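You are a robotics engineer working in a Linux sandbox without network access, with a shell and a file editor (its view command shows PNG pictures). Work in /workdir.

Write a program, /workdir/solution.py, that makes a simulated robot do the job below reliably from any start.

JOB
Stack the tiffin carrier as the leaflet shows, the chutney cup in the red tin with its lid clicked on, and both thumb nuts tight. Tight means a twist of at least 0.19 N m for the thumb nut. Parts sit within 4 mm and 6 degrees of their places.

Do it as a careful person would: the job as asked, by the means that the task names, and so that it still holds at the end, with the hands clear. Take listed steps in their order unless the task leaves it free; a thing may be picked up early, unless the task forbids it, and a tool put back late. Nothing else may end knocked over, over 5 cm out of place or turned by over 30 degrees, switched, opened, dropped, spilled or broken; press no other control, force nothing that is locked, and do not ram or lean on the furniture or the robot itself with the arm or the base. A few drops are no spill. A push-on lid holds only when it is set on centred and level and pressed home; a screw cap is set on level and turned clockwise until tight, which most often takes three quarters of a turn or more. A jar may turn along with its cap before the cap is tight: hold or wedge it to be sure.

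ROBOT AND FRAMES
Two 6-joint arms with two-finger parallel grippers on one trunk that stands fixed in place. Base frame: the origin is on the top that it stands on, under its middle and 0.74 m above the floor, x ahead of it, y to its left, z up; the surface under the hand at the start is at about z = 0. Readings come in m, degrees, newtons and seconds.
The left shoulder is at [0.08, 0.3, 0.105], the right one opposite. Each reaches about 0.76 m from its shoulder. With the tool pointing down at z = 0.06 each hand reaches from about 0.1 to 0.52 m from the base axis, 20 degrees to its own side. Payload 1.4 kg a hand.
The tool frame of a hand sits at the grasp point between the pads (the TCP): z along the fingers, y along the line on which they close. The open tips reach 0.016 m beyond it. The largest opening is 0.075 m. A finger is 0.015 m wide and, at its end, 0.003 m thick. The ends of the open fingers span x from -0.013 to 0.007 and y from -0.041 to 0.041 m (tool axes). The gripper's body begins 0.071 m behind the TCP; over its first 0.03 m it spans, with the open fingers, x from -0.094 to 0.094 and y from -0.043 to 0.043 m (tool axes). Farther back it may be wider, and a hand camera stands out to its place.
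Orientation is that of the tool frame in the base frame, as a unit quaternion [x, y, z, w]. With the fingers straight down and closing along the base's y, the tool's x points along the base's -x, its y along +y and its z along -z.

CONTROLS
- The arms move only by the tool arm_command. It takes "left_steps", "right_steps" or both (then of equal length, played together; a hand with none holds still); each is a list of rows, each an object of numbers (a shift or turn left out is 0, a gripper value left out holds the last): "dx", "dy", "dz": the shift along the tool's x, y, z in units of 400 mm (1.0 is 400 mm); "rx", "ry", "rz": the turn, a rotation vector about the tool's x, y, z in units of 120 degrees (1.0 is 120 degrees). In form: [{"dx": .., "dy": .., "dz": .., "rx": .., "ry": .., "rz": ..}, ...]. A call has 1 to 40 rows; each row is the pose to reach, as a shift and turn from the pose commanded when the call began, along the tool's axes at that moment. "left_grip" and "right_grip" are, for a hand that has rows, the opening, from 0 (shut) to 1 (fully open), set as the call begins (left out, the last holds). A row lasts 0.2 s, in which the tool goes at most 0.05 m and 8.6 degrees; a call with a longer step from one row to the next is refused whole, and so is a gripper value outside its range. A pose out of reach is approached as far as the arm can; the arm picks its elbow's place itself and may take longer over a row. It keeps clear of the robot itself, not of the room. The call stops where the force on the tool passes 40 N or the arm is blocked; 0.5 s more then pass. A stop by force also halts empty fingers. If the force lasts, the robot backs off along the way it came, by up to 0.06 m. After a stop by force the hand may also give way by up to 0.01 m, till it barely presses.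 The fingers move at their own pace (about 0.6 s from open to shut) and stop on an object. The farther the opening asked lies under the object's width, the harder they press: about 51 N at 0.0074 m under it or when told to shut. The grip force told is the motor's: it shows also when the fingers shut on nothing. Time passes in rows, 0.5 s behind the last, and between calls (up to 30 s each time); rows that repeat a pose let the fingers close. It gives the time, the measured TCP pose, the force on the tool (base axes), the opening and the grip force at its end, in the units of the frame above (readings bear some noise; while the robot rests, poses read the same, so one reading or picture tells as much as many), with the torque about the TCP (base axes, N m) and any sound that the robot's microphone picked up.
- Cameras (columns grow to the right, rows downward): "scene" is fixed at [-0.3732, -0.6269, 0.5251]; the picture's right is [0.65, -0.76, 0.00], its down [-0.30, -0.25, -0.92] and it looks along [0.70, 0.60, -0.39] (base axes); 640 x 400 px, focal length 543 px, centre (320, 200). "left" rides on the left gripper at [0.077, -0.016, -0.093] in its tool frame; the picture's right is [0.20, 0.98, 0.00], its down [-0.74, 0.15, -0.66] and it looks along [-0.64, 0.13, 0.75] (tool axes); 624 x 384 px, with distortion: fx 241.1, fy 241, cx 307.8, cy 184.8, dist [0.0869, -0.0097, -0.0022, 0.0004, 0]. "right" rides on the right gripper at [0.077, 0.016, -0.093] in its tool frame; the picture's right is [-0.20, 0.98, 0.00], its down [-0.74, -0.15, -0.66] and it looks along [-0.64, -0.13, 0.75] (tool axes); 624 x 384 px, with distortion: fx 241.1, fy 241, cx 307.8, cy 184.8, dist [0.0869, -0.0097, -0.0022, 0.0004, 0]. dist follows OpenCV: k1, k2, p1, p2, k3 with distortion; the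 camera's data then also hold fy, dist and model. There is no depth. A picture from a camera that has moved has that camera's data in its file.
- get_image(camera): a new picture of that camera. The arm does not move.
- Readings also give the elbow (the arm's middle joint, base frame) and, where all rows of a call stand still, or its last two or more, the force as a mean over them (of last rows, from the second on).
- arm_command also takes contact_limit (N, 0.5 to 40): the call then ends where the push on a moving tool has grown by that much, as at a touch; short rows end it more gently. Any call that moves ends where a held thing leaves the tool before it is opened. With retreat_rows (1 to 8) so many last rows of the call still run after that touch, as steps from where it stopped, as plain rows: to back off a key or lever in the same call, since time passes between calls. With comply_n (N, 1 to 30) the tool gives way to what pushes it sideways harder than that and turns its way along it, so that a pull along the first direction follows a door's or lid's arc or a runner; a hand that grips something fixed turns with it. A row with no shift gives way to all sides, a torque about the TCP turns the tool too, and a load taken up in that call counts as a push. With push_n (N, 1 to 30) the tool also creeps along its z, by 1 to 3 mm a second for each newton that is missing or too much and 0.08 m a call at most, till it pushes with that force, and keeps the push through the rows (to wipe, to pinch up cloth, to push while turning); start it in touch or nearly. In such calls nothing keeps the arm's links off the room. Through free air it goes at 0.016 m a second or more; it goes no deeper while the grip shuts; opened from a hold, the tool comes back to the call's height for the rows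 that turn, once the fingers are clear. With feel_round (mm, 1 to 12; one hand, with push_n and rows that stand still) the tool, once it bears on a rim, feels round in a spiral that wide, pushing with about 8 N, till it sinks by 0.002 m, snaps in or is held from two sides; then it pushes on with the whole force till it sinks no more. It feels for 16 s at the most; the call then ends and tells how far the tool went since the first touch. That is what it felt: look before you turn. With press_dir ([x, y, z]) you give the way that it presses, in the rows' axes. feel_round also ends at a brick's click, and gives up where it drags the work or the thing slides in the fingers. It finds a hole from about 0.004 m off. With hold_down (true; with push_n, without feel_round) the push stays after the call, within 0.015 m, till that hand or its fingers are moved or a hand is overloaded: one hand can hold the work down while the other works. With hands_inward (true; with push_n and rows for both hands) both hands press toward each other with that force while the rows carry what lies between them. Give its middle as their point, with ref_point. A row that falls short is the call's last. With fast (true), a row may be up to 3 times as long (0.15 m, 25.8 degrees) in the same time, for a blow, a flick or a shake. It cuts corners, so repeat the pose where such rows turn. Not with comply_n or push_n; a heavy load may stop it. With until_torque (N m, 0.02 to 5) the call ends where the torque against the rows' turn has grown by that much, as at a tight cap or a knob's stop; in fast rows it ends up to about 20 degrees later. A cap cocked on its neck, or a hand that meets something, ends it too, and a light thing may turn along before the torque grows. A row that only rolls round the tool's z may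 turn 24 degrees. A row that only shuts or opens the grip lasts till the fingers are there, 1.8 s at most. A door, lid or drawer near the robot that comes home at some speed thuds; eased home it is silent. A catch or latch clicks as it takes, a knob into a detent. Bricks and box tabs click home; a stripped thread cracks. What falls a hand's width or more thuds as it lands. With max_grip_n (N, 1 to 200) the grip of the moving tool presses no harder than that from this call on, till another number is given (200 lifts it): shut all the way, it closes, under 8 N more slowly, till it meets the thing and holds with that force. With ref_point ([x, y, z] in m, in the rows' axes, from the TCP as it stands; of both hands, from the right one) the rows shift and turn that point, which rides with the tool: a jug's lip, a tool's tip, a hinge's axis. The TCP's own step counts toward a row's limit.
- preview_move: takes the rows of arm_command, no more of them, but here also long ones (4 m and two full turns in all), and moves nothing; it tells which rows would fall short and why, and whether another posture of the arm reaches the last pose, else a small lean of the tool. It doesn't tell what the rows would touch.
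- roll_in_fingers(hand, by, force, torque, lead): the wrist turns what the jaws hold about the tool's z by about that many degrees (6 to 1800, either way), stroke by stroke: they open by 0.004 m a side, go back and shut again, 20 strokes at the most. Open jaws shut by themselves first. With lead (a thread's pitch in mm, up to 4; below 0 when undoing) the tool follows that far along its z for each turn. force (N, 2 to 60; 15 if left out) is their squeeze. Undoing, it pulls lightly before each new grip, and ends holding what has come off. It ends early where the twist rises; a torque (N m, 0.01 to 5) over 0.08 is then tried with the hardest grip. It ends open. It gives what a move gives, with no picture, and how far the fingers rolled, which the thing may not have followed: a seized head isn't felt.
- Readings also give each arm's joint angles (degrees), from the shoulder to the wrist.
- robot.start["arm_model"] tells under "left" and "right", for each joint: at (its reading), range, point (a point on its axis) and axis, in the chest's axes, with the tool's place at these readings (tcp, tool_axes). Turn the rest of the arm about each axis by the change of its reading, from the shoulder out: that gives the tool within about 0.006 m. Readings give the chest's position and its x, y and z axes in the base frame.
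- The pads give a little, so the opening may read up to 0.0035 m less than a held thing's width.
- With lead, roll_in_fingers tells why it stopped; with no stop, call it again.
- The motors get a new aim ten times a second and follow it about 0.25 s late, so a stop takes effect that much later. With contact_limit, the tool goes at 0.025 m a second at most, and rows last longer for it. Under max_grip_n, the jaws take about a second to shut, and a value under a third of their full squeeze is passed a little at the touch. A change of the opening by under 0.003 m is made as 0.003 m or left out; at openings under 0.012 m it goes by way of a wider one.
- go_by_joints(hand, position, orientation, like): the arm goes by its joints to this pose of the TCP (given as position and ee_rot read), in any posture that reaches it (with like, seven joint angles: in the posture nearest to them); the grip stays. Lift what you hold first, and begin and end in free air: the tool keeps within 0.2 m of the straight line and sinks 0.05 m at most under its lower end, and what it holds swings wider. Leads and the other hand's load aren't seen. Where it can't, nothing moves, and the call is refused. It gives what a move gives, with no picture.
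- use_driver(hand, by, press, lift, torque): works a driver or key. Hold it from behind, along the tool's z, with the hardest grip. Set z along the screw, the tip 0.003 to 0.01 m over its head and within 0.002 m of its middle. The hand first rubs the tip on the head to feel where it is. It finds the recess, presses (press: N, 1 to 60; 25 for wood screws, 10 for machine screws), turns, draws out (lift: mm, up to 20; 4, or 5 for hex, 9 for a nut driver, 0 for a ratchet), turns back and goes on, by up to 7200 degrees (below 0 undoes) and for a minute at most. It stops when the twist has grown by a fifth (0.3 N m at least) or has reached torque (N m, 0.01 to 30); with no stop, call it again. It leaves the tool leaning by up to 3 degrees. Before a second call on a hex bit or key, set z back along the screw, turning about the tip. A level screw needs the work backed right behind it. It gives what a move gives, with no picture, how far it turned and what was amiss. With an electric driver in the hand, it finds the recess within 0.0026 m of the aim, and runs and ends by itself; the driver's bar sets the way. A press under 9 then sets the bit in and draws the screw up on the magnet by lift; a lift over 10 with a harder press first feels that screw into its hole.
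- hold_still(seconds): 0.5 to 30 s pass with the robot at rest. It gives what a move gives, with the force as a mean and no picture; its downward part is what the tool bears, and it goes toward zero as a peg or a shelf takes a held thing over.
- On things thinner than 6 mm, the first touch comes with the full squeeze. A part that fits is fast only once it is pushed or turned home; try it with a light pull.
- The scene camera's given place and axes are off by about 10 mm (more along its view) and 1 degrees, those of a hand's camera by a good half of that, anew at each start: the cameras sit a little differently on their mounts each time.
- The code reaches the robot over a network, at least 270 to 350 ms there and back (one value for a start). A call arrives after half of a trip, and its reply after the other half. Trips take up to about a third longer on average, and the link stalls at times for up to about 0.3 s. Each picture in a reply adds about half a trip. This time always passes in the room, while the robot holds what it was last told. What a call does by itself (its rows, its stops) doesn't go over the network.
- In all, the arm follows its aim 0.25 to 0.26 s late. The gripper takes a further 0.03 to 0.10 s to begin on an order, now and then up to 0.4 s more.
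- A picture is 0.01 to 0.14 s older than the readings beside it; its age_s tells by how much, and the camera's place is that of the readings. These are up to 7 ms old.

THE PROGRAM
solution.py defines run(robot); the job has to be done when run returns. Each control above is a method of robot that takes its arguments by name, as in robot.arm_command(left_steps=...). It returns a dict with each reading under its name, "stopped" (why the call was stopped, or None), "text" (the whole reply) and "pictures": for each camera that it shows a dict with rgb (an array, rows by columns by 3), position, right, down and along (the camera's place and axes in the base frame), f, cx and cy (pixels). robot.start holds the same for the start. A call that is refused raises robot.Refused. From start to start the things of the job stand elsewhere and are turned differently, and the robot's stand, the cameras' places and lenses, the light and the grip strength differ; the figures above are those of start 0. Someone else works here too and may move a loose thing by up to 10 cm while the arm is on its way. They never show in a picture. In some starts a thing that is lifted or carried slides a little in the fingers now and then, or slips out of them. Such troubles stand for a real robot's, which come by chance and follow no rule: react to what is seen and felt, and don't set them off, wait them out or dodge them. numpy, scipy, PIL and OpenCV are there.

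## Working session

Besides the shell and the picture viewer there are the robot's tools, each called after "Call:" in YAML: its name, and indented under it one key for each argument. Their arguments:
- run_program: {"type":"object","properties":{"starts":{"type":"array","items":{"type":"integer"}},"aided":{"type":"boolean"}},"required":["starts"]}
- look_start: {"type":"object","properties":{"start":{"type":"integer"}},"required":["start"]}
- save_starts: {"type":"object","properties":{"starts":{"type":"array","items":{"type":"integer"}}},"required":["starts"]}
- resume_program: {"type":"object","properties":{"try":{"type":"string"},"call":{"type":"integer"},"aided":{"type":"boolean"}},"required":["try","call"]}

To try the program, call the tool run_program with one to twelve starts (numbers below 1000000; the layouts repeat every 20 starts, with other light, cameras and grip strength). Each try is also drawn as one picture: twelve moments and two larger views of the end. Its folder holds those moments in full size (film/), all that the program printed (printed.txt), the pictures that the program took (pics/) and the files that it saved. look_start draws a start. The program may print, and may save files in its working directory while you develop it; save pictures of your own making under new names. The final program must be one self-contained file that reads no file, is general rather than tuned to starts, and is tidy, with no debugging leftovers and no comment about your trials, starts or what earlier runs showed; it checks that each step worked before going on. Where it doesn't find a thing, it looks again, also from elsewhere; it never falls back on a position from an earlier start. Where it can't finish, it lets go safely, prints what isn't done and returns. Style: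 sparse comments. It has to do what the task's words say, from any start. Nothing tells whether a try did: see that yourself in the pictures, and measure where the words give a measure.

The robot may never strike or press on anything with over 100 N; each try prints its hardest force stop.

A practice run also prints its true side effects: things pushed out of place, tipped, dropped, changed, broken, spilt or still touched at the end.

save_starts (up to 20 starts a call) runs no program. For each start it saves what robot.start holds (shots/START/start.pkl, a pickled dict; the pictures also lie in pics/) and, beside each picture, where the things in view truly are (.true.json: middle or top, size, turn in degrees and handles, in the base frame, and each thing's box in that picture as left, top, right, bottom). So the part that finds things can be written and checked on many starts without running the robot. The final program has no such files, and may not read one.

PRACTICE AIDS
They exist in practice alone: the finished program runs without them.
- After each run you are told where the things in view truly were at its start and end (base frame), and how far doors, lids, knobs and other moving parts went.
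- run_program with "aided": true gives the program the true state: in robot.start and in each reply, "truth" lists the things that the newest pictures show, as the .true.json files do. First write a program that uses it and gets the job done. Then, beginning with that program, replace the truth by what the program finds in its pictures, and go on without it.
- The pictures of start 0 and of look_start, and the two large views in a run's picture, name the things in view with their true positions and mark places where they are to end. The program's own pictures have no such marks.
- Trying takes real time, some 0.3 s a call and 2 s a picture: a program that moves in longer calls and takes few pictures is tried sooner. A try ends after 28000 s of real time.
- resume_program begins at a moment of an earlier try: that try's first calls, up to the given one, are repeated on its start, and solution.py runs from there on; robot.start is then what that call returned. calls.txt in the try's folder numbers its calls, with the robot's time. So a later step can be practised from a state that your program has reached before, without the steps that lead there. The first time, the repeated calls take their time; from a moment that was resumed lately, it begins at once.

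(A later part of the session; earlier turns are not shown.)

```bash
cd /workdir; cat tmp/allA.txt | tail -40; echo ----; cat tmp/allB.txt | tail -40; ps aux | grep sim.py | head
```

```text
L4 0-11 sim 1326s cpu 323s bump 0 nuts [(0.35), (0.37)] placed [1, 1, 1, 1, 1, 1, 1, 1, 1, 1] 
     relay blue tin [(1.58), (5.36)] 
     SIM landed blue tin [201.5 221.2 4. -119.9 0. ]
L17 0-11 sim 1537s cpu 325s bump -4 nuts [(0.41), (0.31)] placed [1, 1, 1, 1, 1, 1, 1, 1, 1, 1] 
     relay yellow tin [(inf), (0.87)] 
     SIM landed yellow tin [250.7 122.1 4. -149.9 0. ]
L18 0-11 sim 1549s cpu 314s bump -4 nuts [(0.31), (0.34)] placed [1, 1, 1, 1, 1, 1, 1, 1, 1, 1]
L7 0-11 sim 1435s cpu 372s bump 0 nuts [(0.39), (0.29)] placed [1, 1, 1, 1, 1, 1, 1, 1, 1, 1] 
     relay yellow tin [(inf), (1.21)] 
     SIM landed yellow tin [249.7 174.3 4. 90.1 0. ]
L8 0-11 sim 1507s cpu 347s bump -6 nuts [(0.4), (0.37)] placed [1, 1, 1, 1, 1, 1, 1, 1, 1, 1]
----
L19 0-11 sim 1447s cpu 355s bump 0 nuts [(0.39), (0.35)] placed [1, 1, 1, 1, 1, 1, 1, 1, 1, 1]
L12 0-11 sim 1409s cpu 300s bump -5 nuts [(0.38), (0.33)] placed [1, 1, 1, 1, 1, 1, 1, 1, 1, 1] 
     relay handle [(17.43), (5.58)] 
     SIM landed handle [301.3 -290.2 4. 120.2 0. ]
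Setback: the cup's lid doesn't click.
Setback: the cup's lid doesn't click.
Setback: the cup's lid doesn't click.
L0 0-11 sim 1819s cpu 426s bump -6 nuts [(0.32), (0.37)] placed [1, 1, 1, 1, 1, 1, 1, 1, 1, 1] 
     setback the cup's lid doesn't click 
     setback the cup's lid doesn't click 
     setback the cup's lid doesn't click
L1 0-11 sim 1559s cpu 384s bump -6 nuts [(0.39), (0.36)] placed [1, 1, 1, 1, 1, 1, 1, 1, 1, 1]
L2 0-11 sim 1287s cpu 312s bump 0 nuts [(0.38), (0.3)] placed [1, 1, 1, 1, 1, 1, 1, 1, 1, 1]
agent    10661  0.0  0.0   4320  2640 ?        S    20:35   0:00 grep sim.py
```

```bash
cd /workdir; python final.py; wc solution.py; python -c "import solution; print('ok')"; sed -n 1,520p solution.py
```

```text
2426 lines; over 130: 0 over 120: 0 max 120
  2425  13982 119293 solution.py
ok
"""Stacks a tiffin carrier and tightens its thumb nuts.

Models of the parts are fitted to the edges in the hand cameras' pictures, and one filter keeps their poses together
with the errors of the arms. Each part is taken, lined up under the eyes of both hands, set down and checked.
"""

import os
from contextlib import suppress

os.environ.setdefault("OMP_NUM_THREADS", "1")

import cv2
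import numpy as np
from scipy import ndimage, sparse, spatial
from scipy.spatial.transform import Rotation

cv2.setNumThreads(1)

SIDES = ("left", "right")
SIGN = {"left": 1.0, "right": -1.0}
UP = np.array([0.0, 0.0, 1.0])
rad, deg, norm, inv = np.radians, np.degrees, np.linalg.norm, np.linalg.inv


# ---------------------------------------------------------------- poses

def pose(rot=None, at=None):
    T = np.eye(4)
    if rot is not None:
        T[:3, :3] = rot
    if at is not None:
        T[:3, 3] = at
    return T


def shift(x, y, z):
    T = np.zeros(np.broadcast(x, y, z).shape + (4, 4)) + np.eye(4)
    T[..., 0, 3], T[..., 1, 3], T[..., 2, 3] = x, y, z
    return T


def turn(axis, angle):
    i, j = ((1, 2), (2, 0), (0, 1))["xyz".index(axis)]
    c, s = np.cos(rad(angle)), np.sin(rad(angle))
    T = np.zeros(np.shape(angle) + (4, 4)) + np.eye(4)
    T[..., i, i], T[..., i, j], T[..., j, i], T[..., j, j] = c, -s, s, c
    return T


def apply(T, points):
    return np.asarray(points) @ T[..., :3, :3].swapaxes(-1, -2) + (T[:3, 3] if T.ndim == 2 else T[..., None, :3, 3])


def twist(v):
    return pose(cv2.Rodrigues(np.array(v[3:6], float))[0], v[:3])


def untwist(T):
    return np.r_[T[:3, 3], Rotation.from_matrix(T[:3, :3]).as_rotvec()]


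def adjoint(T):
    R = T[:3, :3]
    return np.block([[R, np.cross(T[:3, 3], R.T).T], [np.zeros((3, 3)), R]])


def spread_of(across, up, tilt, yaw):
    """Standard deviations of a pose, from millimetres and degrees."""
    return np.r_[across / 1000, across / 1000, up / 1000, rad([tilt, tilt, yaw])]


def blend(A, B, t):
    return A @ twist(untwist(inv(A) @ B) * t)


def gap(A, B):
    v = untwist(inv(A) @ B)
    return norm(v[:3]), deg(norm(v[3:]))


def wrap(angle, period=360.0):
    return (angle + period / 2) % period - period / 2


def yaw_of(T):
    return deg(np.arctan2(T[1, 0], T[0, 0]))


def tilt_of(T):
    return deg(np.arccos(np.clip(T[2, 2], -1, 1)))


def standing(x, y, z, yaw=0.0):
    return shift(x, y, z) @ turn("z", yaw)


def unit(v):
    return np.asarray(v, float) / norm(v)


def raised(T, by):
    return shift(0, 0, by) @ T


def leaning(lean):
    """Fingers down, leaning toward x about the line on which they close."""
    return turn("y", 180 - lean)


# ---------------------------------------------------------------- arm kinematics

UPPER_ARM, FOREARM, WRIST = 0.264, (-0.06, 0.0, 0.245), 0.074
WRIST_TO_TCP = np.array([0.044, 0.0, 0.166])
JOINT_LOW = np.array([-148.0, -88.0, 2.0, -88.0, -88.0, -118.0])
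JOINT_HIGH = np.array([148.0, 118.0, 175.0, 88.0, 88.0, 118.0])


def arm_root(side):
    return np.array([0.06, 0.3 * SIGN[side], 0.105])


def links(side, q):
    shoulder = shift(*arm_root(side)) @ turn("z", q[..., 0]) @ shift(0.02, 0, 0) @ turn("y", q[..., 1])
    elbow = shoulder @ shift(0, 0, UPPER_ARM) @ turn("y", q[..., 2])
    pitch = elbow @ shift(*FOREARM) @ turn("y", q[..., 3])
    wrist = pitch @ shift(0, 0, WRIST) @ turn("x", q[..., 4])
    return shoulder, elbow, pitch, wrist, wrist @ turn("z", q[..., 5]) @ shift(*WRIST_TO_TCP)


def forward(side, q):
    return links(side, q)[-1]


def inverse(side, T):
    """Joint angles of one tool pose or of a stack of them; NaN where out of reach."""
    R = T[..., :3, :3]
    w = T[..., :3, 3] - R @ WRIST_TO_TCP - arm_root(side)
    q0 = np.arctan2(w[..., 1], w[..., 0])
    c, s = np.cos(q0)[..., None], np.sin(q0)[..., None]
    out, across, up = c * R[..., 0, :] + s * R[..., 1, :], c * R[..., 1, :] - s * R[..., 0, :], R[..., 2, :]
    q4 = -np.arcsin(np.clip(across[..., 2], -1, 1))
    q5 = np.arctan2(across[..., 0], across[..., 1])
    pitch = np.arctan2(out[..., 2], up[..., 2]) % (2 * np.pi)
    x = np.hypot(w[..., 0], w[..., 1]) - 0.02 - WRIST * np.sin(pitch)
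    z = w[..., 2] - WRIST * np.cos(pitch)
    fore = norm(FOREARM)
    cosine = (x * x + z * z - UPPER_ARM ** 2 - fore ** 2) / (2 * UPPER_ARM * fore)
    bend = np.arccos(np.where(np.abs(cosine) <= 1, cosine, np.nan))
    q1 = np.arctan2(x, z) - np.arctan2(fore * np.sin(bend), UPPER_ARM + fore * np.cos(bend))
    q2 = bend - np.arctan2(FOREARM[0], FOREARM[2])
    return deg(np.stack([q0, q1, q2, pitch - q1 - q2, q4, q5], -1))


def joint_rates(side, q):
    """The twist of the tool, in its own frame, for a radian of each joint."""
    back = inv(forward(side, q))
    return np.array([untwist(back @ T) for T in forward(side, q + deg(1e-5) * np.eye(6))]).T / 1e-5


def burden(side, q):
    """The torque of the arm's own weight on each joint."""
    chain, torque = links(side, q), np.zeros(q.shape)
    masses = zip(chain, ((0, 0, 0.13), (-0.03, 0, 0.12), (0, 0, 0.05), (0, 0, 0.06)), (15, 10, 4.4, 8.8))
    for i, (link, middle, weight) in enumerate(masses):
        for j in range(i + 1):
            arm, axis = link @ (*middle, 1) - chain[j][..., 3], chain[j][..., int(j < 3)]
            torque[..., j + 1] += weight * (arm[..., 0] * axis[..., 1] - arm[..., 1] * axis[..., 0])
    return torque


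def joint_margin(q):
    room = np.minimum(q - JOINT_LOW, JOINT_HIGH - q)
    room[..., 2] = np.minimum(room[..., 2], q[..., 2] - 25)
    return np.nan_to_num(room.min(-1), nan=-90.0)


def read_pose(side, reading):
    return pose(Rotation.from_quat(reading[side + "_ee_rot"]).as_matrix(), reading[side + "_position"])


# ---------------------------------------------------------------- shapes

def circles(*sizes):
    """Points on circles about the z axis, each given by its radius and height."""
    a = np.arange(24) * np.pi / 12
    return np.concatenate([np.c_[r * np.cos(a), r * np.sin(a), np.full(24, z)] for r, z in sizes])


class Shape:
    """Solids in a thing's own frame, and points on the edges that they can show."""

    def __init__(self):
        self.tubes, self.hulls, self.flanks = [], [], []
        self.points, self.tangents, self.weights = np.zeros((0, 3)), np.zeros((0, 3)), np.zeros(0)
        self.colour, self.spots, self.low_spots, self.tinted, self.hides_itself = None, None, None, False, True

    def add(self, points, tangents, weight):
        self.points = np.r_[self.points, points]
        self.tangents = np.r_[self.tangents, tangents]
        self.weights = np.r_[self.weights, np.full(len(points), weight)]

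    def ring(self, radius, z, at=np.eye(4), weight=1.0):
        n = int(np.clip(radius * 3600, 24, 110))
        a = (np.arange(n) + 0.5) * 2 * np.pi / n
        c, s = np.cos(a), np.sin(a)
        self.add(apply(at, np.c_[radius * c, radius * s, np.full(n, z)]),
                 np.c_[-s, c, 0 * a] @ at[:3, :3].T * (2 * np.pi * radius / n), weight)

    def path(self, corners):
        corners = np.array(corners, float)
        for a, b in zip(corners, corners[1:]):
            n = max(2, int(norm(b - a) / 0.0028))
            self.add(a + np.outer((np.arange(n) + 0.5) / n, b - a), np.tile((b - a) / n, (n, 1)), 1.0)

    def tube(self, outer, inner, low, high, at=np.eye(4), flank=1.0):
        self.tubes.append((inv(at), outer, inner, low, high))
        if flank:
            n = max(2, int((high - low) / 0.0035))
            self.flanks.append((at, outer, low + (np.arange(n) + 0.5) * (high - low) / n, (high - low) / n, flank))

    def hull(self, corners):
        self.hulls.append(spatial.ConvexHull(corners).equations)

    def block(self, low, high):
        self.hull([(x, y, z) for x in (low[0], high[0]) for y in (low[1], high[1]) for z in (low[2], high[2])])

    def outline(self, eye):
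        """Edge points, their tangents and weights as seen from eye, hidden ones included."""
        points, tangents, weights = [self.points], [self.tangents], [self.weights]
        for at, radius, heights, step, weight in self.flanks:
            e = apply(inv(at), eye)
            distance = np.hypot(e[0], e[1])
            if distance < 1.05 * radius:
                continue
            for a in np.arctan2(e[1], e[0]) + np.arccos(radius / distance) * np.array([-1, 1]):
                foot = apply(at, (radius * np.cos(a), radius * np.sin(a), 0))
                points.append(foot + np.outer(heights, at[:3, 2]))
                tangents.append(np.tile(at[:3, 2] * step, (len(heights), 1)))
                weights.append(np.full(len(heights), weight))
        return np.concatenate(points), np.concatenate(tangents), np.concatenate(weights)

    def hides(self, points, eye, grow=-0.0003):
        """Which of the points the solids hide from eye."""
        hidden = np.zeros(len(points), bool)
        with np.errstate(divide="ignore", invalid="ignore"):
            for back, outer, inner, low, high in self.tubes:
                p = apply(back, points)
                d = apply(back, eye) - p
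                ta, tb = (low - grow - p[:, 2]) / d[:, 2], (high + grow - p[:, 2]) / d[:, 2]
                t0, t1 = np.maximum(np.minimum(ta, tb), 0), np.minimum(np.maximum(ta, tb), 1)
                a, b, c = (d[:, :2] ** 2).sum(1), (p[:, :2] * d[:, :2]).sum(1), (p[:, :2] ** 2).sum(1)
                near, first, last = (a * t * t + 2 * b * t + c for t in (np.clip(-b / a, t0, t1), t0, t1))
                hidden |= ((t0 < t1) & (near < (outer + grow) ** 2)
                           & (np.maximum(first, last) > (inner - grow) ** 2 * (inner > 0)))
            for planes in self.hulls:
                over = points @ planes[:, :3].T + planes[:, 3] - grow
                rate = (eye - points) @ planes[:, :3].T
                t = -over / rate
                hidden |= (np.where(rate < 0, t, 0).max(1).clip(0) < np.where(rate >= 0, t, 1).min(1).clip(None, 1))
        return hidden

    def distance(self, points):
        distance = np.full(len(points), np.inf)
        for back, outer, inner, low, high in self.tubes:
            x, y, z = apply(back, points).T
            across = np.hypot(x, y)
            across, along = np.maximum(across - outer, inner - across), np.maximum(z - high, low - z)
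            distance = np.minimum(distance, np.hypot(across.clip(0), along.clip(0)))
        for planes in self.hulls:
            distance = np.minimum(distance, (points @ planes[:, :3].T + planes[:, 3]).max(1))
        return distance


# ---------------------------------------------------------------- the parts

ROD, ROD_TOP = 0.066, 0.213
EARS = (shift(-ROD, 0, 0), shift(ROD, 0, 0))
TRAY, RIM = 0.004, 0.012
TIN_RADIUS, TIN_HEIGHT, TIN_PITCH, TIN_FLOOR, TIN_EYE = 0.0539, 0.048, 0.042, 0.0095, 0.0344
CUP_RADIUS, CUP_HEIGHT = 0.022, 0.024
CAP_RADIUS, CAP_HEIGHT = 0.0252, 0.010
NUT_RADIUS, NUT_HEIGHT, NUT_START, NUT_SEAT, THREAD_PITCH = 0.0127, 0.0143, 0.209, 0.2025, 0.001

# hue from, hue to, least and greatest saturation
COLOURS = {"green": (68, 175, 0.15, 1), "blue": (190, 275, 0.15, 1), "yellow": (28, 68, 0.4, 1),
           "red": (-30, 20, 0.35, 1), "orange": (14, 48, 0.5, 1), "brass": (26, 64, 0.42, 1),
           "steel": (-180, 360, 0, 0.33)}


def tin_shape(colour):
    shape = Shape()
    shape.tube(0.0545, 0.0527, 0.0065, TIN_HEIGHT)
    shape.tube(0.0527, 0, 0.0065, TIN_FLOOR, flank=0)
    shape.tube(0.0495, 0, 0, 0.0065, flank=0)
    shape.ring(0.0527, TIN_HEIGHT)
    shape.ring(0.055, TIN_HEIGHT)
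    shape.ring(0.0526, 0.0464, weight=0.3)
    shape.ring(0.0544, 0.0065, weight=0.4)
    shape.ring(0.0495, 0, weight=0.3)
    shape.ring(0.0526, TIN_FLOOR, weight=0.2)
    for ear in EARS:
        shape.tube(0.0083, 0.0047, TIN_EYE, 0.0403, ear)
        for radius, z in ((0.0083, 0.0403), (0.0047, 0.0403), (0.0083, TIN_EYE), (0.0055, TIN_EYE)):
            shape.ring(radius, z, ear)
    if colour == "red":
        shape.tube(0.0273, 0.0231, 0.001, 0.0146, flank=0)
        shape.ring(0.0273, 0.0146, weight=0.6)
        shape.ring(0.0231, 0.0146, weight=0.6)
    shape.colour, shape.spots = colour, circles((TIN_RADIUS, TIN_HEIGHT), (0.0545, 0.038), (0.0545, 0.028))
    shape.tinted = True
    return shape


def frame_shape():
    shape = Shape()
    shape.tube(0.0575, 0.055, 0, 0.0083)
    shape.ring(0.0572, 0.0083)
    shape.ring(0.0572, 0, weight=0.5)
    for ear, s in zip(EARS, (-1, 1)):
        shape.tube(0.0029, 0, 0.004, ROD_TOP, ear)
        shape.ring(0.0024, ROD_TOP, ear)
        tab = ((0.059, -0.0114), (0.0777, -0.0114), (0.0777, 0.0114), (0.059, 0.0114))
        shape.path([(s * x, y, 0.004) for x, y in tab])
    shape.colour, shape.spots = "steel", circles((0.02, 0.004), (0.04, 0.004))
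    return shape


def lid_shape():
    shape = Shape()
    shape.tube(0.0553, 0, 0.005, 0.0086, flank=0)
    shape.ring(0.0553, 0.0086)
    shape.tube(0.0105, 0, 0.0086, 0.0234)
    shape.ring(0.0105, 0.0234)
    shape.ring(0.0105, 0.0086)
    for ear in EARS:
        shape.tube(0.0084, 0.0042, 0.006, 0.0251, ear, 0.5)
        shape.ring(0.0084, 0.0251, ear)
        shape.ring(0.0042, 0.0251, ear)
        shape.ring(0.0084, 0.006, ear, 0.3)
    shape.colour, shape.spots = "steel", circles((0.025, 0.009), (0.045, 0.009))
    return shape


def handle_shape():
    shape = Shape()
    shape.block((-0.078, -0.0108, 0), (0.078, 0.0108, 0.004))
    corners = np.array([(1, 1), (1, -1), (-1, -1), (-1, 1), (1, 1)]) * (0.078, 0.0108)
    for z in (0.0002, 0.0038):
        shape.path([(x, y, z) for x, y in corners])
    for x, y in corners[1:]:
        shape.path([(x, y, 0), (x, y, 0.004)])
    grip = shift(0, 0, 0.034) @ turn("y", 90)
    shape.tube(0.0067, 0, -0.0188, 0.0188, grip)
    for ear, s in zip(EARS, (-1, 1)):
        shape.ring(0.0042, 0.004, ear)
        shape.ring(0.0042, 0, ear)
        shape.ring(0.0067, s * 0.0188, grip)
        shape.tube(0.002, 0, 0.004, 0.03, shift(s * 0.0265, 0, 0))
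    shape.colour = "steel"
    shape.spots = np.array([(x, y, 0.004) for x in np.linspace(-0.055, 0.055, 12) for y in (-0.005, 0.005)])
    shape.low_spots = shape.spots * (1, 0.0108 / 0.005, 0.5)
    return shape


def cup_shape():
    shape = Shape()
    shape.tube(0.0218, 0.021, 0, CUP_HEIGHT)
    shape.ring(0.0218, CUP_HEIGHT)
    shape.tube(0.021, 0, 0, 0.001, flank=0)
    shape.ring(0.0217, 0, weight=0.4)
    shape.ring(0.0208, 0.001, weight=0.3)
    shape.colour, shape.spots = "steel", circles((0.006, CUP_HEIGHT), (0.015, CUP_HEIGHT))
    shape.low_spots = circles((CUP_RADIUS, CUP_HEIGHT / 2), (0.012, 0))
    return shape


def cap_shape():
    shape = Shape()
    shape.tube(CAP_RADIUS, 0.0222, 0, CAP_HEIGHT)
    shape.tube(0.023, 0, 0.0065, CAP_HEIGHT, flank=0)
    shape.ring(CAP_RADIUS, CAP_HEIGHT)
    shape.ring(CAP_RADIUS, 0)
    shape.ring(0.0222, 0)
    shape.ring(0.0222, 0.0065, weight=0.5)
    shape.colour, shape.spots = "orange", circles((0.008, CAP_HEIGHT), (0.02, CAP_HEIGHT))
    shape.low_spots = circles((0.008, 0.0065), (0.024, 0), (CAP_RADIUS, CAP_HEIGHT / 2))
    return shape


def nut_shape():
    shape = Shape()
    shape.tube(NUT_RADIUS, 0, 0.0044, NUT_HEIGHT)
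    shape.ring(NUT_RADIUS, NUT_HEIGHT)
    shape.ring(NUT_RADIUS, 0.0044, weight=0.7)
    shape.ring(0.003, NUT_HEIGHT)
    shape.tube(0.0078, 0, 0, 0.0044, flank=0)
    shape.ring(0.0078, 0)
    shape.ring(0.004, 0, weight=0.6)
    shape.colour, shape.spots = "brass", circles((0.008, NUT_HEIGHT))
    shape.low_spots = circles((NUT_RADIUS, 0.009), (0.01, 0.004))
    return shape


def hand_shape(side, opening):
    shape = Shape()
    for s in (-1, 1):
        def finger(*corners):
            return [(x / 1000, s * (y / 1000 + opening / 2), z / 1000) for x, y, z in corners]

        knuckle = [(6.5, 0, -15), (6.5, 6.2, -15), (-29, 0, -15), (-29, 6.2, -15)]
        shape.hull(finger((6.5, 0, 15), (6.5, 1.5, 15), (-7, 0, 11), (-7, 1.5, 11), *knuckle))
        shape.hull(finger((6.5, 3, -66), (6.5, 23.5, -52), (6.5, 23.5, -66), (-75, 3, -66), (-75, 23.5, -66), *knuckle))
        if s == -SIGN[side]:
            shape.path(finger((5.9, 1, 16), (6.4, 6.2, -15), (6.4, 23.2, -55.8), (6.4, 23.3, -63.4), (5.2, 3.7, -62.4)))
            inner = (-49.7, 1.3, -39)
        else:
            shape.path(finger((5.9, 1, 16), (6.4, 6.2, -15), (5.9, 21.8, -50.6), (4.6, 23.3, -66)))
            inner = (-51.3, 2.2, -36.9)
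        if opening > 0.06:
            shape.path(finger((3.3, -0.5, 13), (-6.8, -1.05, 9.9), inner))
    shape.block((-0.094, -0.05, -0.1), (0.0065, 0.05, -0.064))
    shape.tube(0.03, 0, -0.24, -0.1, shift(-0.044, 0, 0), flank=0)
    shape.hides_itself = False
    return shape


# ---------------------------------------------------------------- pictures

BINS = 8
WORTH = 20
ELITE = 24
RANDOM = np.random.default_rng(0)


def camera_pose(data):
    return pose(Rotation.from_matrix(np.c_[data["right"], data["down"], data["along"]]).as_matrix(), data["position"])


def bin_of(normals):
    return np.round(np.arctan2(normals[:, 1], normals[:, 0]) / np.pi * BINS).astype(int) % BINS


class Edges:
    """The edges of an image, by direction."""

    def __init__(self, tone, grain=None):
        self.slope = [cv2.Scharr(tone, cv2.CV_32F, dx, 1 - dx, scale=1 / 32) for dx in (1, 0)]
        self.grain = grain or max(0.35, float(np.median(np.sqrt((self.slope[0] ** 2).sum(2)))))
        gx, gy = self.slope
        xx, xy, yy = (gx * gx).sum(2), (gx * gy).sum(2), (gy * gy).sum(2)
        self.ridges, self.maps = [], {}
        for a in np.arange(BINS) * np.pi / BINS:
            c, s = float(np.cos(a)), float(np.sin(a))
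            power = np.maximum(3.5 * (c * c * xx + 2 * c * s * xy + s * s * yy) - 2.5 * (xx + yy), 0)
            crest = power > 0.6 * cv2.dilate(power, np.ones((3, 3), np.uint8))
            self.ridges.append((100 * self.belief(np.sqrt(power)) * crest).astype(np.uint8))
        self.ridges = np.array(self.ridges)

    def belief(self, strength):
        return strength ** 2 / (strength ** 2 + (4 * self.grain) ** 2)

    def near(self, reach):
        """For each direction, how much likelier (%) than by chance an edge lies within reach of each pixel."""
        if reach not in self.maps:
            layers = []
            for ridge in self.ridges:
                wide = cv2.dilate(ridge, np.ones((reach | 1,) * 2, np.uint8)).astype(np.float32)
                wide = cv2.GaussianBlur(wide, (0, 0), 0.2 + 0.35 * reach)
                layers.append(wide - 0.8 * cv2.blur(wide, (4 * reach + 13,) * 2))
            self.maps[reach] = np.array(layers).astype(np.int8)
            self.maps[reach][:, (0, -1)] = self.maps[reach][:, :, (0, -1)] = 0
        return self.maps[reach]

    def support(self, pixels, normals, reach):
        maps = self.near(reach)
        u, v = (np.clip(pixels[..., i] + 0.5, 0, maps.shape[2 - i] - 1).astype(np.int32) for i in (0, 1))
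        return maps[bin_of(normals), v, u] / np.float32(100)

    def nearest(self, pixels, normals, spread):
        """Like offsets, but coarse, and for many sets of points at once."""
        steps = (np.linspace(-2, 2, 11) * spread).astype(np.float32)
        rows, columns = self.ridges.shape[1:]
        u, v = (pixels[..., i, None] + (0.5 + normals[:, i, None] * steps).astype(np.float32) for i in (0, 1))
        u, v = np.clip(u, 0, columns - 1).astype(np.int32), np.clip(v, 0, rows - 1).astype(np.int32)
        votes = self.ridges.take((bin_of(normals)[:, None].astype(np.int32) * rows + v) * columns + u)
        votes = (votes * (np.exp(-0.5 * (steps / spread) ** 2) / 100)) ** 2
        return votes @ steps / (votes.sum(-1) + 1e-6), np.sqrt(votes.max(-1))

    def offsets(self, pixels, normals, spread):
        """For each point, the way along its normal to the likeliest edge, and the trust in that edge."""
        reach = int(np.ceil(2.5 * spread)) + 2
        steps = np.arange(-reach, reach + 0.1, 0.5)
        gx, gy = (sample(g, pixels[:, None] + steps[:, None] * normals[:, None]) for g in self.slope)
        nx, ny = (normals[:, None, i:i + 1].astype(np.float32) for i in (0, 1))
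        s = np.sqrt(np.maximum(((gx * nx + gy * ny) ** 2 - 1.5 * (gy * nx - gx * ny) ** 2).sum(2), 0))
        s = ndimage.gaussian_filter1d(s, 0.8, axis=1)
        a, b, c = s[:, :-2], s[:, 1:-1], s[:, 2:]
        peak = (b > a) & (b >= c)
        at = steps[1:-1] + np.where(peak, 0.25 * (a - c) / np.minimum(a - 2 * b + c, -1e-6), 0)
        vote = peak * self.belief(b) * (b / (s.max(1, keepdims=True) + 1e-6)) ** 0.5 * np.exp(-0.5 * (at / spread) ** 2)
        best = np.arange(len(vote)), vote.argmax(1)
        return at[best], vote[best]


def sample(image, pixels):
    pixels = pixels.astype(np.float32)
    return cv2.remap(image, pixels[..., 0], pixels[..., 1], cv2.INTER_LINEAR, borderMode=cv2.BORDER_REPLICATE)


class Lens:
    def __init__(self, data):
        self.size = np.array(np.shape(data["rgb"])[1::-1])
        self.focal = float(data["f"]), float(data.get("fy", data["f"]))
        self.centre = float(data["cx"]), float(data["cy"])
        self.dist = [float(k) for k in data.get("dist", np.zeros(5))]

    def project(self, points):
        z = np.maximum(points[..., 2], 1e-3)
        x, y = np.clip(points[..., 0] / z, -2.2, 2.2), np.clip(points[..., 1] / z, -2.2, 2.2)
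        k1, k2, p1, p2, k3 = self.dist
```

```bash
cd /workdir; sed -n 520,1010p solution.py
```

```text
        k1, k2, p1, p2, k3 = self.dist
        r = x * x + y * y
        radial = 1 + r * (k1 + r * (k2 + r * k3))
        u = x * radial + 2 * p1 * x * y + p2 * (r + 2 * x * x)
        v = y * radial + p1 * (r + 2 * y * y) + 2 * p2 * x * y
        return np.stack([u * self.focal[0] + self.centre[0], v * self.focal[1] + self.centre[1]], -1)

    def shows(self, points, border=4):
        pixels = self.project(points)
        return (points[..., 2] > 0.015) & ((pixels > border) & (pixels < self.size - 1 - border)).all(-1)


class Picture(Lens):
    def __init__(self, data):
        super().__init__(data)
        self.rgb = cv2.GaussianBlur(np.asarray(data["rgb"], np.float32), (0, 0), 0.7)
        self.tone = 60 * np.log1p(self.rgb / 40)
        self.edges = Edges(self.tone)
        self.blinded = cv2.erode((self.rgb.min(2) > 245).astype(np.uint8), np.ones((7, 7), np.uint8))

    def visible(self, points, shape, C, others):
        """Which points of a shape at C (camera frame) are in plain view."""
        seen = self.shows(apply(C, points))
        u, v = self.project(apply(C, points[seen])).astype(int).T
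        seen[seen] = self.blinded[v, u] == 0
        if shape.hides_itself:
            seen[seen] = ~shape.hides(points[seen], inv(C)[:3, 3])
        for other, D in others:
            seen[seen] = ~other.hides(apply(inv(D) @ C, points[seen]), inv(D)[:3, 3], 0.001)
        return seen

    def trace(self, shape, C, others, beyond=0.0):
        """The shape's visible edge points, with their normals in the picture and their weights."""
        points, tangents, weights = shape.outline(inv(C)[:3, 3])
        seen = norm(points[:, :2], axis=1) >= beyond
        seen[seen] = self.visible(points[seen], shape, C, others)
        points = points[seen]
        along = self.project(apply(C, points + tangents[seen])) - self.project(apply(C, points))
        length = norm(along, axis=1) + 1e-9
        return points, np.c_[-along[:, 1], along[:, 0]] / length[:, None], weights[seen] * np.minimum(length / 4, 1)

    def motion(self, points, normals, C):
        """How far the points move along their normals as C is twisted."""
        pixels = self.project(apply(C, points))
        moved = (self.project(apply(C, points + step)) for step in 1e-5 * np.eye(3))
        J = np.stack([((there - pixels) * normals).sum(1) for there in moved], 1) / 1e-5
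        return pixels, np.c_[J, np.cross(points, J)]

    def colour_match(self, shape, C, others):
        spots = shape.spots if shape.low_spots is None or unit(inv(C)[:3, 3])[2] > 0.3 else shape.low_spots
        spots = spots[self.visible(spots, shape, C, others)]
        return float(self.coloured(shape, self.project(apply(C, spots))).mean()) if len(spots) > 3 else 0.0

    def coloured(self, shape, pixels):
        colours = sample(self.rgb, pixels[None])
        if shape.tinted:
            colours = np.average(colours, 1, np.ptp(colours[0], axis=1) ** 2 + 1)[None].astype(np.float32)
        hue, saturation, value = cv2.cvtColor(colours, cv2.COLOR_RGB2HSV)[0].T
        first, last, least, most = COLOURS[shape.colour]
        least = least * np.interp(value, (225, 255), (1, 0.5))
        return ((hue - first) % 360 < last - first) & (saturation >= least) & (saturation <= most)

    def plan_view(self, z):
        """The edges of the plane at height z, seen from above on the table's grid."""
        points = apply(inv(self.camera), np.dstack([GRID, np.full(GRID.shape[:2], z)])).astype(np.float32)
        usable = self.shows(points) & (norm(points, axis=2) < 0.62)
        return Edges(sample(self.tone, self.project(points)), self.edges.grain).near(3) * usable


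CELL = 0.002
GRID = np.dstack(np.meshgrid(np.arange(0.0, 0.68, CELL), np.arange(-0.76, 0.76, CELL)))


class Match:
    """A shape fitted to a picture, starting at C, whose twist has the covariance cov."""

    def __init__(self, picture, shape, C, cov, others, reach=np.inf, hops=2):
        self.picture, self.shape, self.start, self.others = picture, shape, C, others
        self.twist, self.amount, self.quality, self.contrast, self.colour, self.surprise = np.zeros(6), 0, 0, 0, 0, 0
        self.prior = np.linalg.inv(cov)
        if self.retrace() and self.search(np.linalg.cholesky(cov), reach, hops):
            self.refine()

    def pose(self):
        return self.start @ twist(self.twist)

    def score(self):
        return (self.quality - 0.4) * self.amount - 0.5 * self.surprise

    def evidence(self, lenient):
        return (self.contrast - (0.28 if lenient else 0.36)) * np.sqrt(self.amount) * (self.amount > 8)

    def retrace(self):
        self.points, self.normals, self.weights = self.picture.trace(self.shape, self.pose(), self.others)
        self.amount = self.weights.sum()
        return self.amount > 4

    def pixels_at(self, twists, points):
        R = self.start[:3, :3] @ Rotation.from_rotvec(twists[:, 3:]).as_matrix()
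        points = points @ R.transpose(0, 2, 1) + apply(self.start, twists[:, :3])[:, None]
        return self.picture.project(points.astype(np.float32))

    def ranked(self, tries, root, level):
        every = len(self.points) // (150 if level > 1 else 300) + 1
        pixels = self.pixels_at(tries @ root.T, self.points[::every])
        support = every * self.picture.edges.support(pixels, self.normals[::every], level) @ self.weights[::every]
        return tries[np.argsort((tries ** 2).sum(1) * (1 if level > 1 else 0.5) - support)]

    def snap(self, tries, root):
        """Pull each of the tries onto the edges next to it."""
        every = len(self.points) // 150 + 1
        points, normals, weights = self.points[::every], self.normals[::every], self.weights[::every] * every
        J = self.picture.motion(points, normals, self.pose())[1] @ root
        for spread in (4, 3, 2, 1.3, 1):
            offset, trust = self.picture.edges.nearest(self.pixels_at(tries @ root.T, points), normals, spread)
            weighted = (trust * weights / spread ** 2)[..., None] * J
            pull = (weighted * offset[..., None]).sum(1) - tries
            tries = tries + np.linalg.solve(weighted.swapaxes(1, 2) @ J + np.eye(6), pull[..., None])[..., 0]
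        return tries

    def search(self, root, reach, hops):
        """Random search on coarse edge maps, then hops from one close fit to the next."""
        J = self.picture.motion(self.points, self.normals, self.start)[1] @ root
        power, axes = np.linalg.eigh(J.T @ (J * self.weights[:, None]) / self.amount)
        pixels, root = np.sqrt(np.maximum(power, 1e-9)), root @ axes
        spread = widest = np.minimum(1.3, reach / pixels)
        best = np.zeros((1, 6))
        for level in (12, 6, 3):
            if np.prod(np.maximum(1, 6 * spread * pixels / level)) > 800 or level == 3:
                count = int(np.clip(40 * np.prod(np.maximum(1, 3 * spread * pixels / level)), 200, 2500))
                tries = best[RANDOM.integers(len(best), size=count)] + RANDOM.normal(size=(count, 6)) * spread
                best = self.ranked(np.r_[best, tries], root, level)[:ELITE]
                self.twist, spread = root @ best[0], np.minimum(np.minimum(spread, 0.6), 0.4 * level / pixels)
                if not self.retrace():
                    return False
        spin = inv(root)[:, 5] * norm(root[5]) * np.isinf(reach)
        for _ in range(hops):
            best = self.ranked(np.r_[best[:1], self.snap(best, root)], root, 1)
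            self.twist = root @ best[0]
            if not self.retrace():
                return False
            steps = RANDOM.normal(size=(ELITE, 6)) * np.minimum(widest, 4 / pixels) * RANDOM.uniform(0.3, 1, (ELITE, 1))
            best = best[0] + np.r_[[np.zeros(6)], steps, np.outer(np.linspace(-3, 3, 12) + RANDOM.normal() * 0.2, spin)]
        return True

    def refine(self):
        for spread in (2.0, 1.5, 1.2, 1.0, 1.0):
            pixels, J = self.picture.motion(self.points, self.normals, self.pose())
            offset, trust = self.picture.edges.offsets(pixels, self.normals, spread)
            weighted = J * (trust * self.weights / (1 + trust @ self.weights / WORTH))[:, None]
            self.info = weighted.T @ J
            self.pull = weighted.T @ offset + self.info @ self.twist
            self.twist = np.linalg.solve(self.info + self.prior, self.pull)
            if spread == 1.5 and not self.retrace():
                return
        self.quality = float(trust @ self.weights / self.amount)
        self.contrast = float(self.picture.edges.support(pixels, self.normals, 3) @ self.weights / self.amount)
        self.surprise = float(self.twist @ self.prior @ self.twist)
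        if self.shape.colour:
            self.colour = self.picture.colour_match(self.shape, self.pose(), self.others)


# ---------------------------------------------------------------- tracking

class Node:
    """An estimated pose; local is relative to the parent, or to the base if there is none."""

    def __init__(self, tracker, parent, local, spread):
        self.tracker, self.parent, self.local = tracker, parent, local
        self.slots = tracker.enrol(self, spread)

    def pose(self):
        return self.parent.pose() @ self.local if self.parent else self.local

    def jacobian(self):
        G = np.eye(len(self.tracker.cov))[self.slots]
        return G + adjoint(inv(self.local)) @ self.parent.jacobian() if self.parent else G

    def correct(self, step):
        self.local = self.local @ twist(step)

    def seen_from(self, other):
        if other is None:
            return self.pose(), self.jacobian()
        C = inv(other.pose()) @ self.pose()
        return C, self.jacobian() - adjoint(inv(C)) @ other.jacobian()

    def loosen(self, spread, keep=1.0):
        cov = self.tracker.cov
        cov[self.slots] *= np.reshape(keep, (-1, 1))
        cov[:, self.slots] *= keep
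        cov[self.slots, self.slots] += np.diag(spread ** 2)

    def reset(self, parent, local, spread):
        self.parent, self.local = parent, local
        self.loosen(spread, keep=0.0)

    def attach(self, parent):
        A = np.eye(len(self.tracker.cov))
        local, A[self.slots] = self.seen_from(parent)
        self.parent, self.local, self.tracker.cov = parent, local, A @ self.tracker.cov @ A.T


class Linkage(Node):
    """The true pose of a tool: read joint angles plus their errors, and the sag of the joints."""

    def __init__(self, tracker, side, q):
        self.tracker, self.side, self.q, self.first = tracker, side, q, q
        self.errors = np.array([0, -1.25, 0.8, 0.2, 0, 0, 0, 0, 0.0008, 0.1, 0.6])
        self.slots = tracker.enrol(self, np.r_[[0.45] * 3, 2.4, 1.7, 2.4, [0.0013] * 3, 0.05, 0.15])
        self.correct(0)

    def bend(self, q):
        return self.errors[:6] + burden(self.side, q) * self.errors[[9, 9, 9, 10, 10, 10]]

    def correct(self, step):
        self.errors = self.errors + step
        moved = forward(self.side, self.first + self.bend(self.first)) - forward(self.side, self.first)
        self.base = shift(*(self.errors[6:9] - moved[:3, 3]))
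        self.move_to(self.q)

    def move_to(self, q):
        self.q, self.true, self.slopes = q, self.base @ forward(self.side, q + self.bend(q)), None

    def pose(self):
        return self.true

    def jacobian(self):
        if self.slopes is None:
            back, slopes = inv(self.true), np.zeros((6, len(self.tracker.cov)))
            for i, step in enumerate(np.eye(len(self.errors)) * 1e-5):
                self.correct(step)
                slopes[:, self.slots.start + i] = untwist(back @ self.true) / 1e-5
                self.errors = self.errors - step
            self.correct(0)
            self.slopes = slopes
        return self.slopes


class Tracker:
    """One Kalman filter over the errors of both arms and cameras and the poses of all things."""

    def __init__(self):
        self.cov, self.nodes = np.zeros((0, 0)), []

    def enrol(self, node, spread):
        self.nodes.append(node)
        self.cov = np.diag(np.r_[np.diag(self.cov), spread ** 2])
        return slice(len(self.cov) - len(spread), len(self.cov))

    def absorb(self, G, info, pull):
        link = self.cov @ G.T
        gain = link @ np.linalg.inv(np.eye(len(G)) + info @ G @ link)
        self.cov = self.cov - gain @ info @ link.T
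        self.cov = (self.cov + self.cov.T) / 2
        for node in self.nodes:
            node.correct(gain[node.slots] @ pull)

    def absorb_match(self, G, match, floor):
        """No match is trusted beyond floor, a spread about its middle, and a small one less in its distance."""
        middle = np.average(match.points, 0, match.weights)
        depth = max(0.008, 9e-6 / np.average(((match.points - middle) ** 2).sum(1), 0, match.weights))
        root = np.c_[adjoint(shift(*middle)) * floor, np.r_[depth * (middle - inv(match.start)[:3, 3]), 0, 0, 0]]
        soften = inv(np.eye(6) + match.info @ root @ root.T)
        self.absorb(G, soften @ match.info, soften @ match.pull)

    def assume(self, node, other, local, spread):
        """Take in that node lies at local in the frame of other."""
        C, G = node.seen_from(other)
        self.absorb(G, np.diag(spread ** -2), untwist(inv(C) @ local) / spread ** 2)


# ---------------------------------------------------------------- the scene

DRIFT = spread_of(0.7, 0.7, 0.15, 0.15)
JITTER = spread_of(0.1, 0.1, 0.06, 0.06)
FLOOR = spread_of(0.15, 0.15, 0.25, 0.15)
SLACK = spread_of(0.8, 0.8, 0.5, 0.5)
YAWS = np.arange(-90, 90, 2.5)
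BOSSES = circles(*((radius, z) for radius in (0.004, 0.0065) for z in (-0.0085, -0.0075, 0.0075, 0.0085)))


class Hand:
    def __init__(self, tracker, side, start):
        data, read = start["pictures"][side], read_pose(side, start)
        self.side, self.lens, self.mount = side, Lens(data), inv(read) @ camera_pose(data)
        self.linkage = Linkage(tracker, side, inverse(side, read))
        self.tool = Node(tracker, self.linkage, np.eye(4), DRIFT)
        self.camera = Node(tracker, self.tool, self.mount, spread_of(3.5, 7, 0.4, 0.4))
        self.opening, self.finger_fits = start[side + "_opening"], []

    def moved_to(self, q):
        keep = np.exp(-norm(q - self.linkage.q) / 60)
        self.linkage.move_to(q)
        self.tool.local = twist(keep * untwist(self.tool.local))
        self.tool.loosen(DRIFT * np.sqrt(1 - keep ** 2), keep)

    def joints_for(self, T):
        """The joint readings at which the tool truly stands at T."""
        q = inverse(self.side, inv(self.linkage.base) @ T @ inv(self.tool.local))
        return q - self.linkage.bend(q - self.linkage.errors[:6])

    def pose_at(self, q):
        return self.linkage.base @ forward(self.side, q + self.linkage.bend(q)) @ self.tool.local


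class Thing(Node):
    """A part; mark is the height of its plainest outline, and it can come to rest tipped by the angles in falls."""

    def __init__(self, tracker, name, shape, radius, height, mark, weight, eared=True, falls=()):
        super().__init__(tracker, None, np.eye(4), FLOOR)
        self.name, self.shape, self.radius, self.height, self.mark = name, shape, radius, height, mark
        self.weight, self.eared, self.floor = weight, eared, 0.0 if name == "frame" else TRAY
        self.known, self.tumbled, self.misses, self.votes, self.doubt = False, False, 0, np.zeros(len(YAWS)), 0.0
        self.middle = shift(0, 0, np.mean(shape.tubes[0][3:]))
        self.rests = [np.eye(4)] + [raised(turn("x", a), -apply(turn("x", a), shape.points)[:, 2].min()) for a in falls]
        edge = shape.points[::len(shape.points) // 50 + 1]
        self.balls = np.c_[edge, np.full(len(edge), 0.002)]

    def held(self):
        return self.parent is not None and not isinstance(self.parent, Thing)

    def lose(self):
        self.attach(None)
        self.known, self.tumbled = False, True

    def rolls(self):
        return self.tumbled and not self.eared

    def leeway(self):
        """How far it may have slid in the fingers or been pushed without anyone knowing."""
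        if self.held() or self.tumbled:
            return spread_of(2.5, 2.5, 3.5, 4 * self.eared)
        return spread_of(2.5, 0.5, 0.4, 3 * self.eared)

    def yaw_known(self):
        rivals = np.abs(wrap(YAWS - YAWS[self.votes.argmax()], 180)) > 10
        return not self.eared or self.name == "handle" or self.votes.max() - self.votes[rivals].max() > 12

    def template(self, rest):
        """The outline that gives it away from above: its points, normals and height, and the yaws to try."""
        if tilt_of(rest) > 1:
            eye = apply(inv(rest), UP)
            points, tangents, _ = self.shape.outline(eye)
            along = tangents @ rest[:2, :3].T
            level = norm(along, axis=1) > 0.4 * norm(tangents, axis=1)
            shown = np.flatnonzero(level & ~self.shape.hides(points, eye))
            shown = shown[::len(shown) // 60 + 1]
            points, yaws = apply(rest, points[shown]), range(0, 360, 5 if self.eared else 20)
            return points[:, :2], along[shown, ::-1] * (1, -1), points[:, 2].mean(), yaws
        if self.name == "handle":
            points = [(x, y) for x in np.linspace(-0.074, 0.074, 20) for y in (-0.0108, 0.0108)]
            points += [(x, y) for x in (-0.078, 0.078) for y in np.linspace(-0.007, 0.007, 6)]
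            return np.array(points), np.repeat([(0, 1), (1, 0)], (40, 12), 0), self.mark, range(0, 180, 5)
        a = np.arange(40) * np.pi / 20
        normals = np.c_[np.cos(a), np.sin(a)]
        return normals * self.radius, normals, self.mark, [0]


class Scene:
    def __init__(self, start):
        self.tracker = tracker = Tracker()
        self.hands = {side: Hand(tracker, side, start) for side in SIDES}
        self.tins = [Thing(tracker, colour + " tin", tin_shape(colour), TIN_RADIUS, TIN_HEIGHT, TIN_HEIGHT, 0.9)
                     for colour in ("green", "blue", "yellow", "red")]
        self.cap = Thing(tracker, "cup lid", cap_shape(), CAP_RADIUS, CAP_HEIGHT, CAP_HEIGHT, 0.05, False, [180])
        self.frame = Thing(tracker, "frame", frame_shape(), 0.057, ROD_TOP, 0.0083, 2.0)
        self.lid = Thing(tracker, "tiffin lid", lid_shape(), 0.0553, 0.0251, 0.0086, 0.7)
        self.handle = Thing(tracker, "handle", handle_shape(), 0.03, 0.041, 0.004, 0.5, True, [97])
        self.cup = Thing(tracker, "chutney cup", cup_shape(), CUP_RADIUS, CUP_HEIGHT, CUP_HEIGHT, 0.2, False, [90, 180])
        self.nuts = [Thing(tracker, name, nut_shape(), NUT_RADIUS, NUT_HEIGHT, NUT_HEIGHT, 0.2, False, [42, 90, 180])
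                     for name in ("first thumb nut", "second thumb nut")]
        self.things = self.tins + [self.cap, self.lid, self.frame, self.handle, self.cup] + self.nuts
        self.album, self.focus, self.homes, self.limits = [], [], {}, (np.inf, np.inf)

    def loose(self):
        return [thing for thing in self.things if thing.known and thing.parent is None]

    def stack(self):
        return [thing for thing in self.things if thing.parent is self.frame and thing.eared]

    def near(self):
        """The things that matter to the work in hand."""
        return [thing for thing in self.things if thing in self.focus + [self.frame] + self.stack()[-2:]]

    def read(self, reading):
        for side, hand in self.hands.items():
            hand.moved_to(inverse(side, read_pose(side, reading)))
            hand.opening = reading[side + "_opening"]

    def room(self, balls, skip=()):
        """For each ball, the way to the table, the camera pole, the nearest thing or what stands behind the things."""
        x, y, z, radius = np.moveaxis(balls, -1, 0)
        floor = min([TRAY] + [max(apply(thing.pose(), thing.shape.points)[:, 2].min(), 0) for thing in skip])
        limit = np.where(y > self.frame.pose()[1, 3] - 0.1, *self.limits)
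        behind = np.maximum(limit + 0.3 * z - x, z - 0.29)
        room = np.minimum.reduce([z - floor, np.hypot(x, y) - 0.065, behind]) - radius
        for thing in self.things:
            if (thing.known or thing is self.frame) and thing not in skip and not thing.held():
                T = thing.pose()
                near = np.hypot(x - T[0, 3], y - T[1, 3]) < 0.12 + radius
                near &= z < T[2, 3] + thing.height + 0.04 + radius
                way = thing.shape.distance(apply(inv(T), balls[near][:, :3])) - radius[near]
                room[near] = np.minimum(room[near], way)
        return room

    def fence(self):
        """Note where things lie, and keep the arms from going beyond them, where the leaflet stands."""
        for thing in self.loose():
            if thing.pose()[2, 3] < 0.02:
                self.homes[tuple(thing.pose()[:2, 3].round(2))] = thing.radius
        x, y = np.array([(0.35, 1.0)] + [(x + radius, y) for (x, y), radius in self.homes.items()]).T
        self.limits = x[y > self.frame.pose()[1, 3] - 0.15].max() + 0.02, x.max() + 0.06

    def clutter(self, points):
        """For each point, whether the last pictures agree on an edge there, as of a tray's rim."""
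        for picture in self.album[-3:]:
            self.place(picture)
        edges = np.median([picture.plan_view(RIM) for picture in self.album[-3:]], 0).max(0)
        u, v = np.moveaxis((points[..., :2] - GRID[0, 0]) / CELL, -1, 0)
        return (ndimage.map_coordinates(edges, (v, u), order=0) > 40) & (points[..., 2] < RIM + 0.008)

    def place(self, picture):
        """Where the picture's camera and the two hands were, by what is known of the arms now."""
        tools = {side: hand.pose_at(picture.joints[side]) for side, hand in self.hands.items()}
        picture.camera = tools[picture.side] @ self.hands[picture.side].camera.local
        picture.hands = [(picture.shapes[side], inv(picture.camera) @ tools[side]) for side in SIDES]

    def match(self, picture, thing, T, cov, **options):
        back, others = inv(picture.camera), list(picture.hands)
        for other in self.things:
            D = back @ other.pose()
            if other is not thing and other.known and unit(D[:3, 3]) @ unit((back @ T)[:3, 3]) > 0.4:
                others.append((other.shape, D))
        return Match(picture, thing.shape, back @ T, cov + np.diag(FLOOR ** 2), others, **options)

    def fit_fingers(self, picture, hand):
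        """The fingers in the picture tell how the camera sits on the hand."""
        state = "open" if hand.opening > 0.07 else "shut" if hand.opening < 0.001 else None
        if state and hand.finger_fits.count(state) < 2 and not any(t.parent is hand.tool for t in self.things):
            hand.finger_fits.append(state)
            C, G = hand.tool.seen_from(hand.camera)
            match = Match(picture, picture.shapes[hand.side], C, G @ self.tracker.cov @ G.T + np.diag(FLOOR ** 2), [])
            if match.quality > 0.6:
                self.tracker.absorb_match(G, match, spread_of(0.2, 0.3, 0.15, 0.15))

    def see(self, side, data, things):
        """Take in a picture of a hand's camera; returns the things that it shows where they were expected."""
        hand, picture = self.hands[side], Picture(data)
        hand.moved_to(inverse(side, camera_pose(data) @ inv(hand.mount)))
        hand.tool.loosen(JITTER)
        picture.side, picture.joints = side, {s: other.linkage.q for s, other in self.hands.items()}
        picture.shapes = {s: hand_shape(s, other.opening) for s, other in self.hands.items()}
        self.album = self.album[-11:] + [picture]
        self.fit_fingers(picture, hand)
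        return [thing for thing in things if thing.known and self.track(picture, thing)]

    def review(self, things, pictures):
        """Track things through earlier pictures, taken since they last moved."""
        now = {side: hand.linkage.q for side, hand in self.hands.items()}
        for picture in pictures:
            self.hands[picture.side].moved_to(picture.joints[picture.side])
            for thing in things:
                if thing.known:
                    self.track(picture, thing)
        for side, hand in self.hands.items():
            hand.moved_to(now[side])

    def track(self, picture, thing):
        self.place(picture)
        C, G = thing.seen_from(self.hands[picture.side].camera)
        if norm(C[:3, 3]) > 0.55:
            return False
        cov = 1.5 * G @ self.tracker.cov @ G.T + np.diag(SLACK ** 2)
        match = self.match(picture, thing, thing.pose(), cov, hops=4 if thing in self.focus else 1)
        if thing in self.focus:
            bold = self.match(picture, thing, thing.pose(), cov + np.diag(thing.leeway() ** 2), hops=8)
            if bold.score() > match.score() + 3 + 0.02 * match.amount and bold.quality > 0.5:
                if bold.twist @ match.prior @ bold.twist > 10:
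                    thing.loosen(thing.leeway())
                match = bold
        if match.amount < 8 or match.quality < 0.45 or match.surprise > 30:
            thing.misses += match.amount > 15 and match.quality < 0.4
            return False
        self.tracker.absorb_match(G, match, FLOOR)
        thing.misses = 0
        if thing.tumbled and thing in self.nuts:
            self.check_boss(picture, thing, match)
        if not thing.yaw_known():
            self.place(picture)
            thing.votes = thing.votes + self.yaw_support(picture, thing, thing.pose())
```

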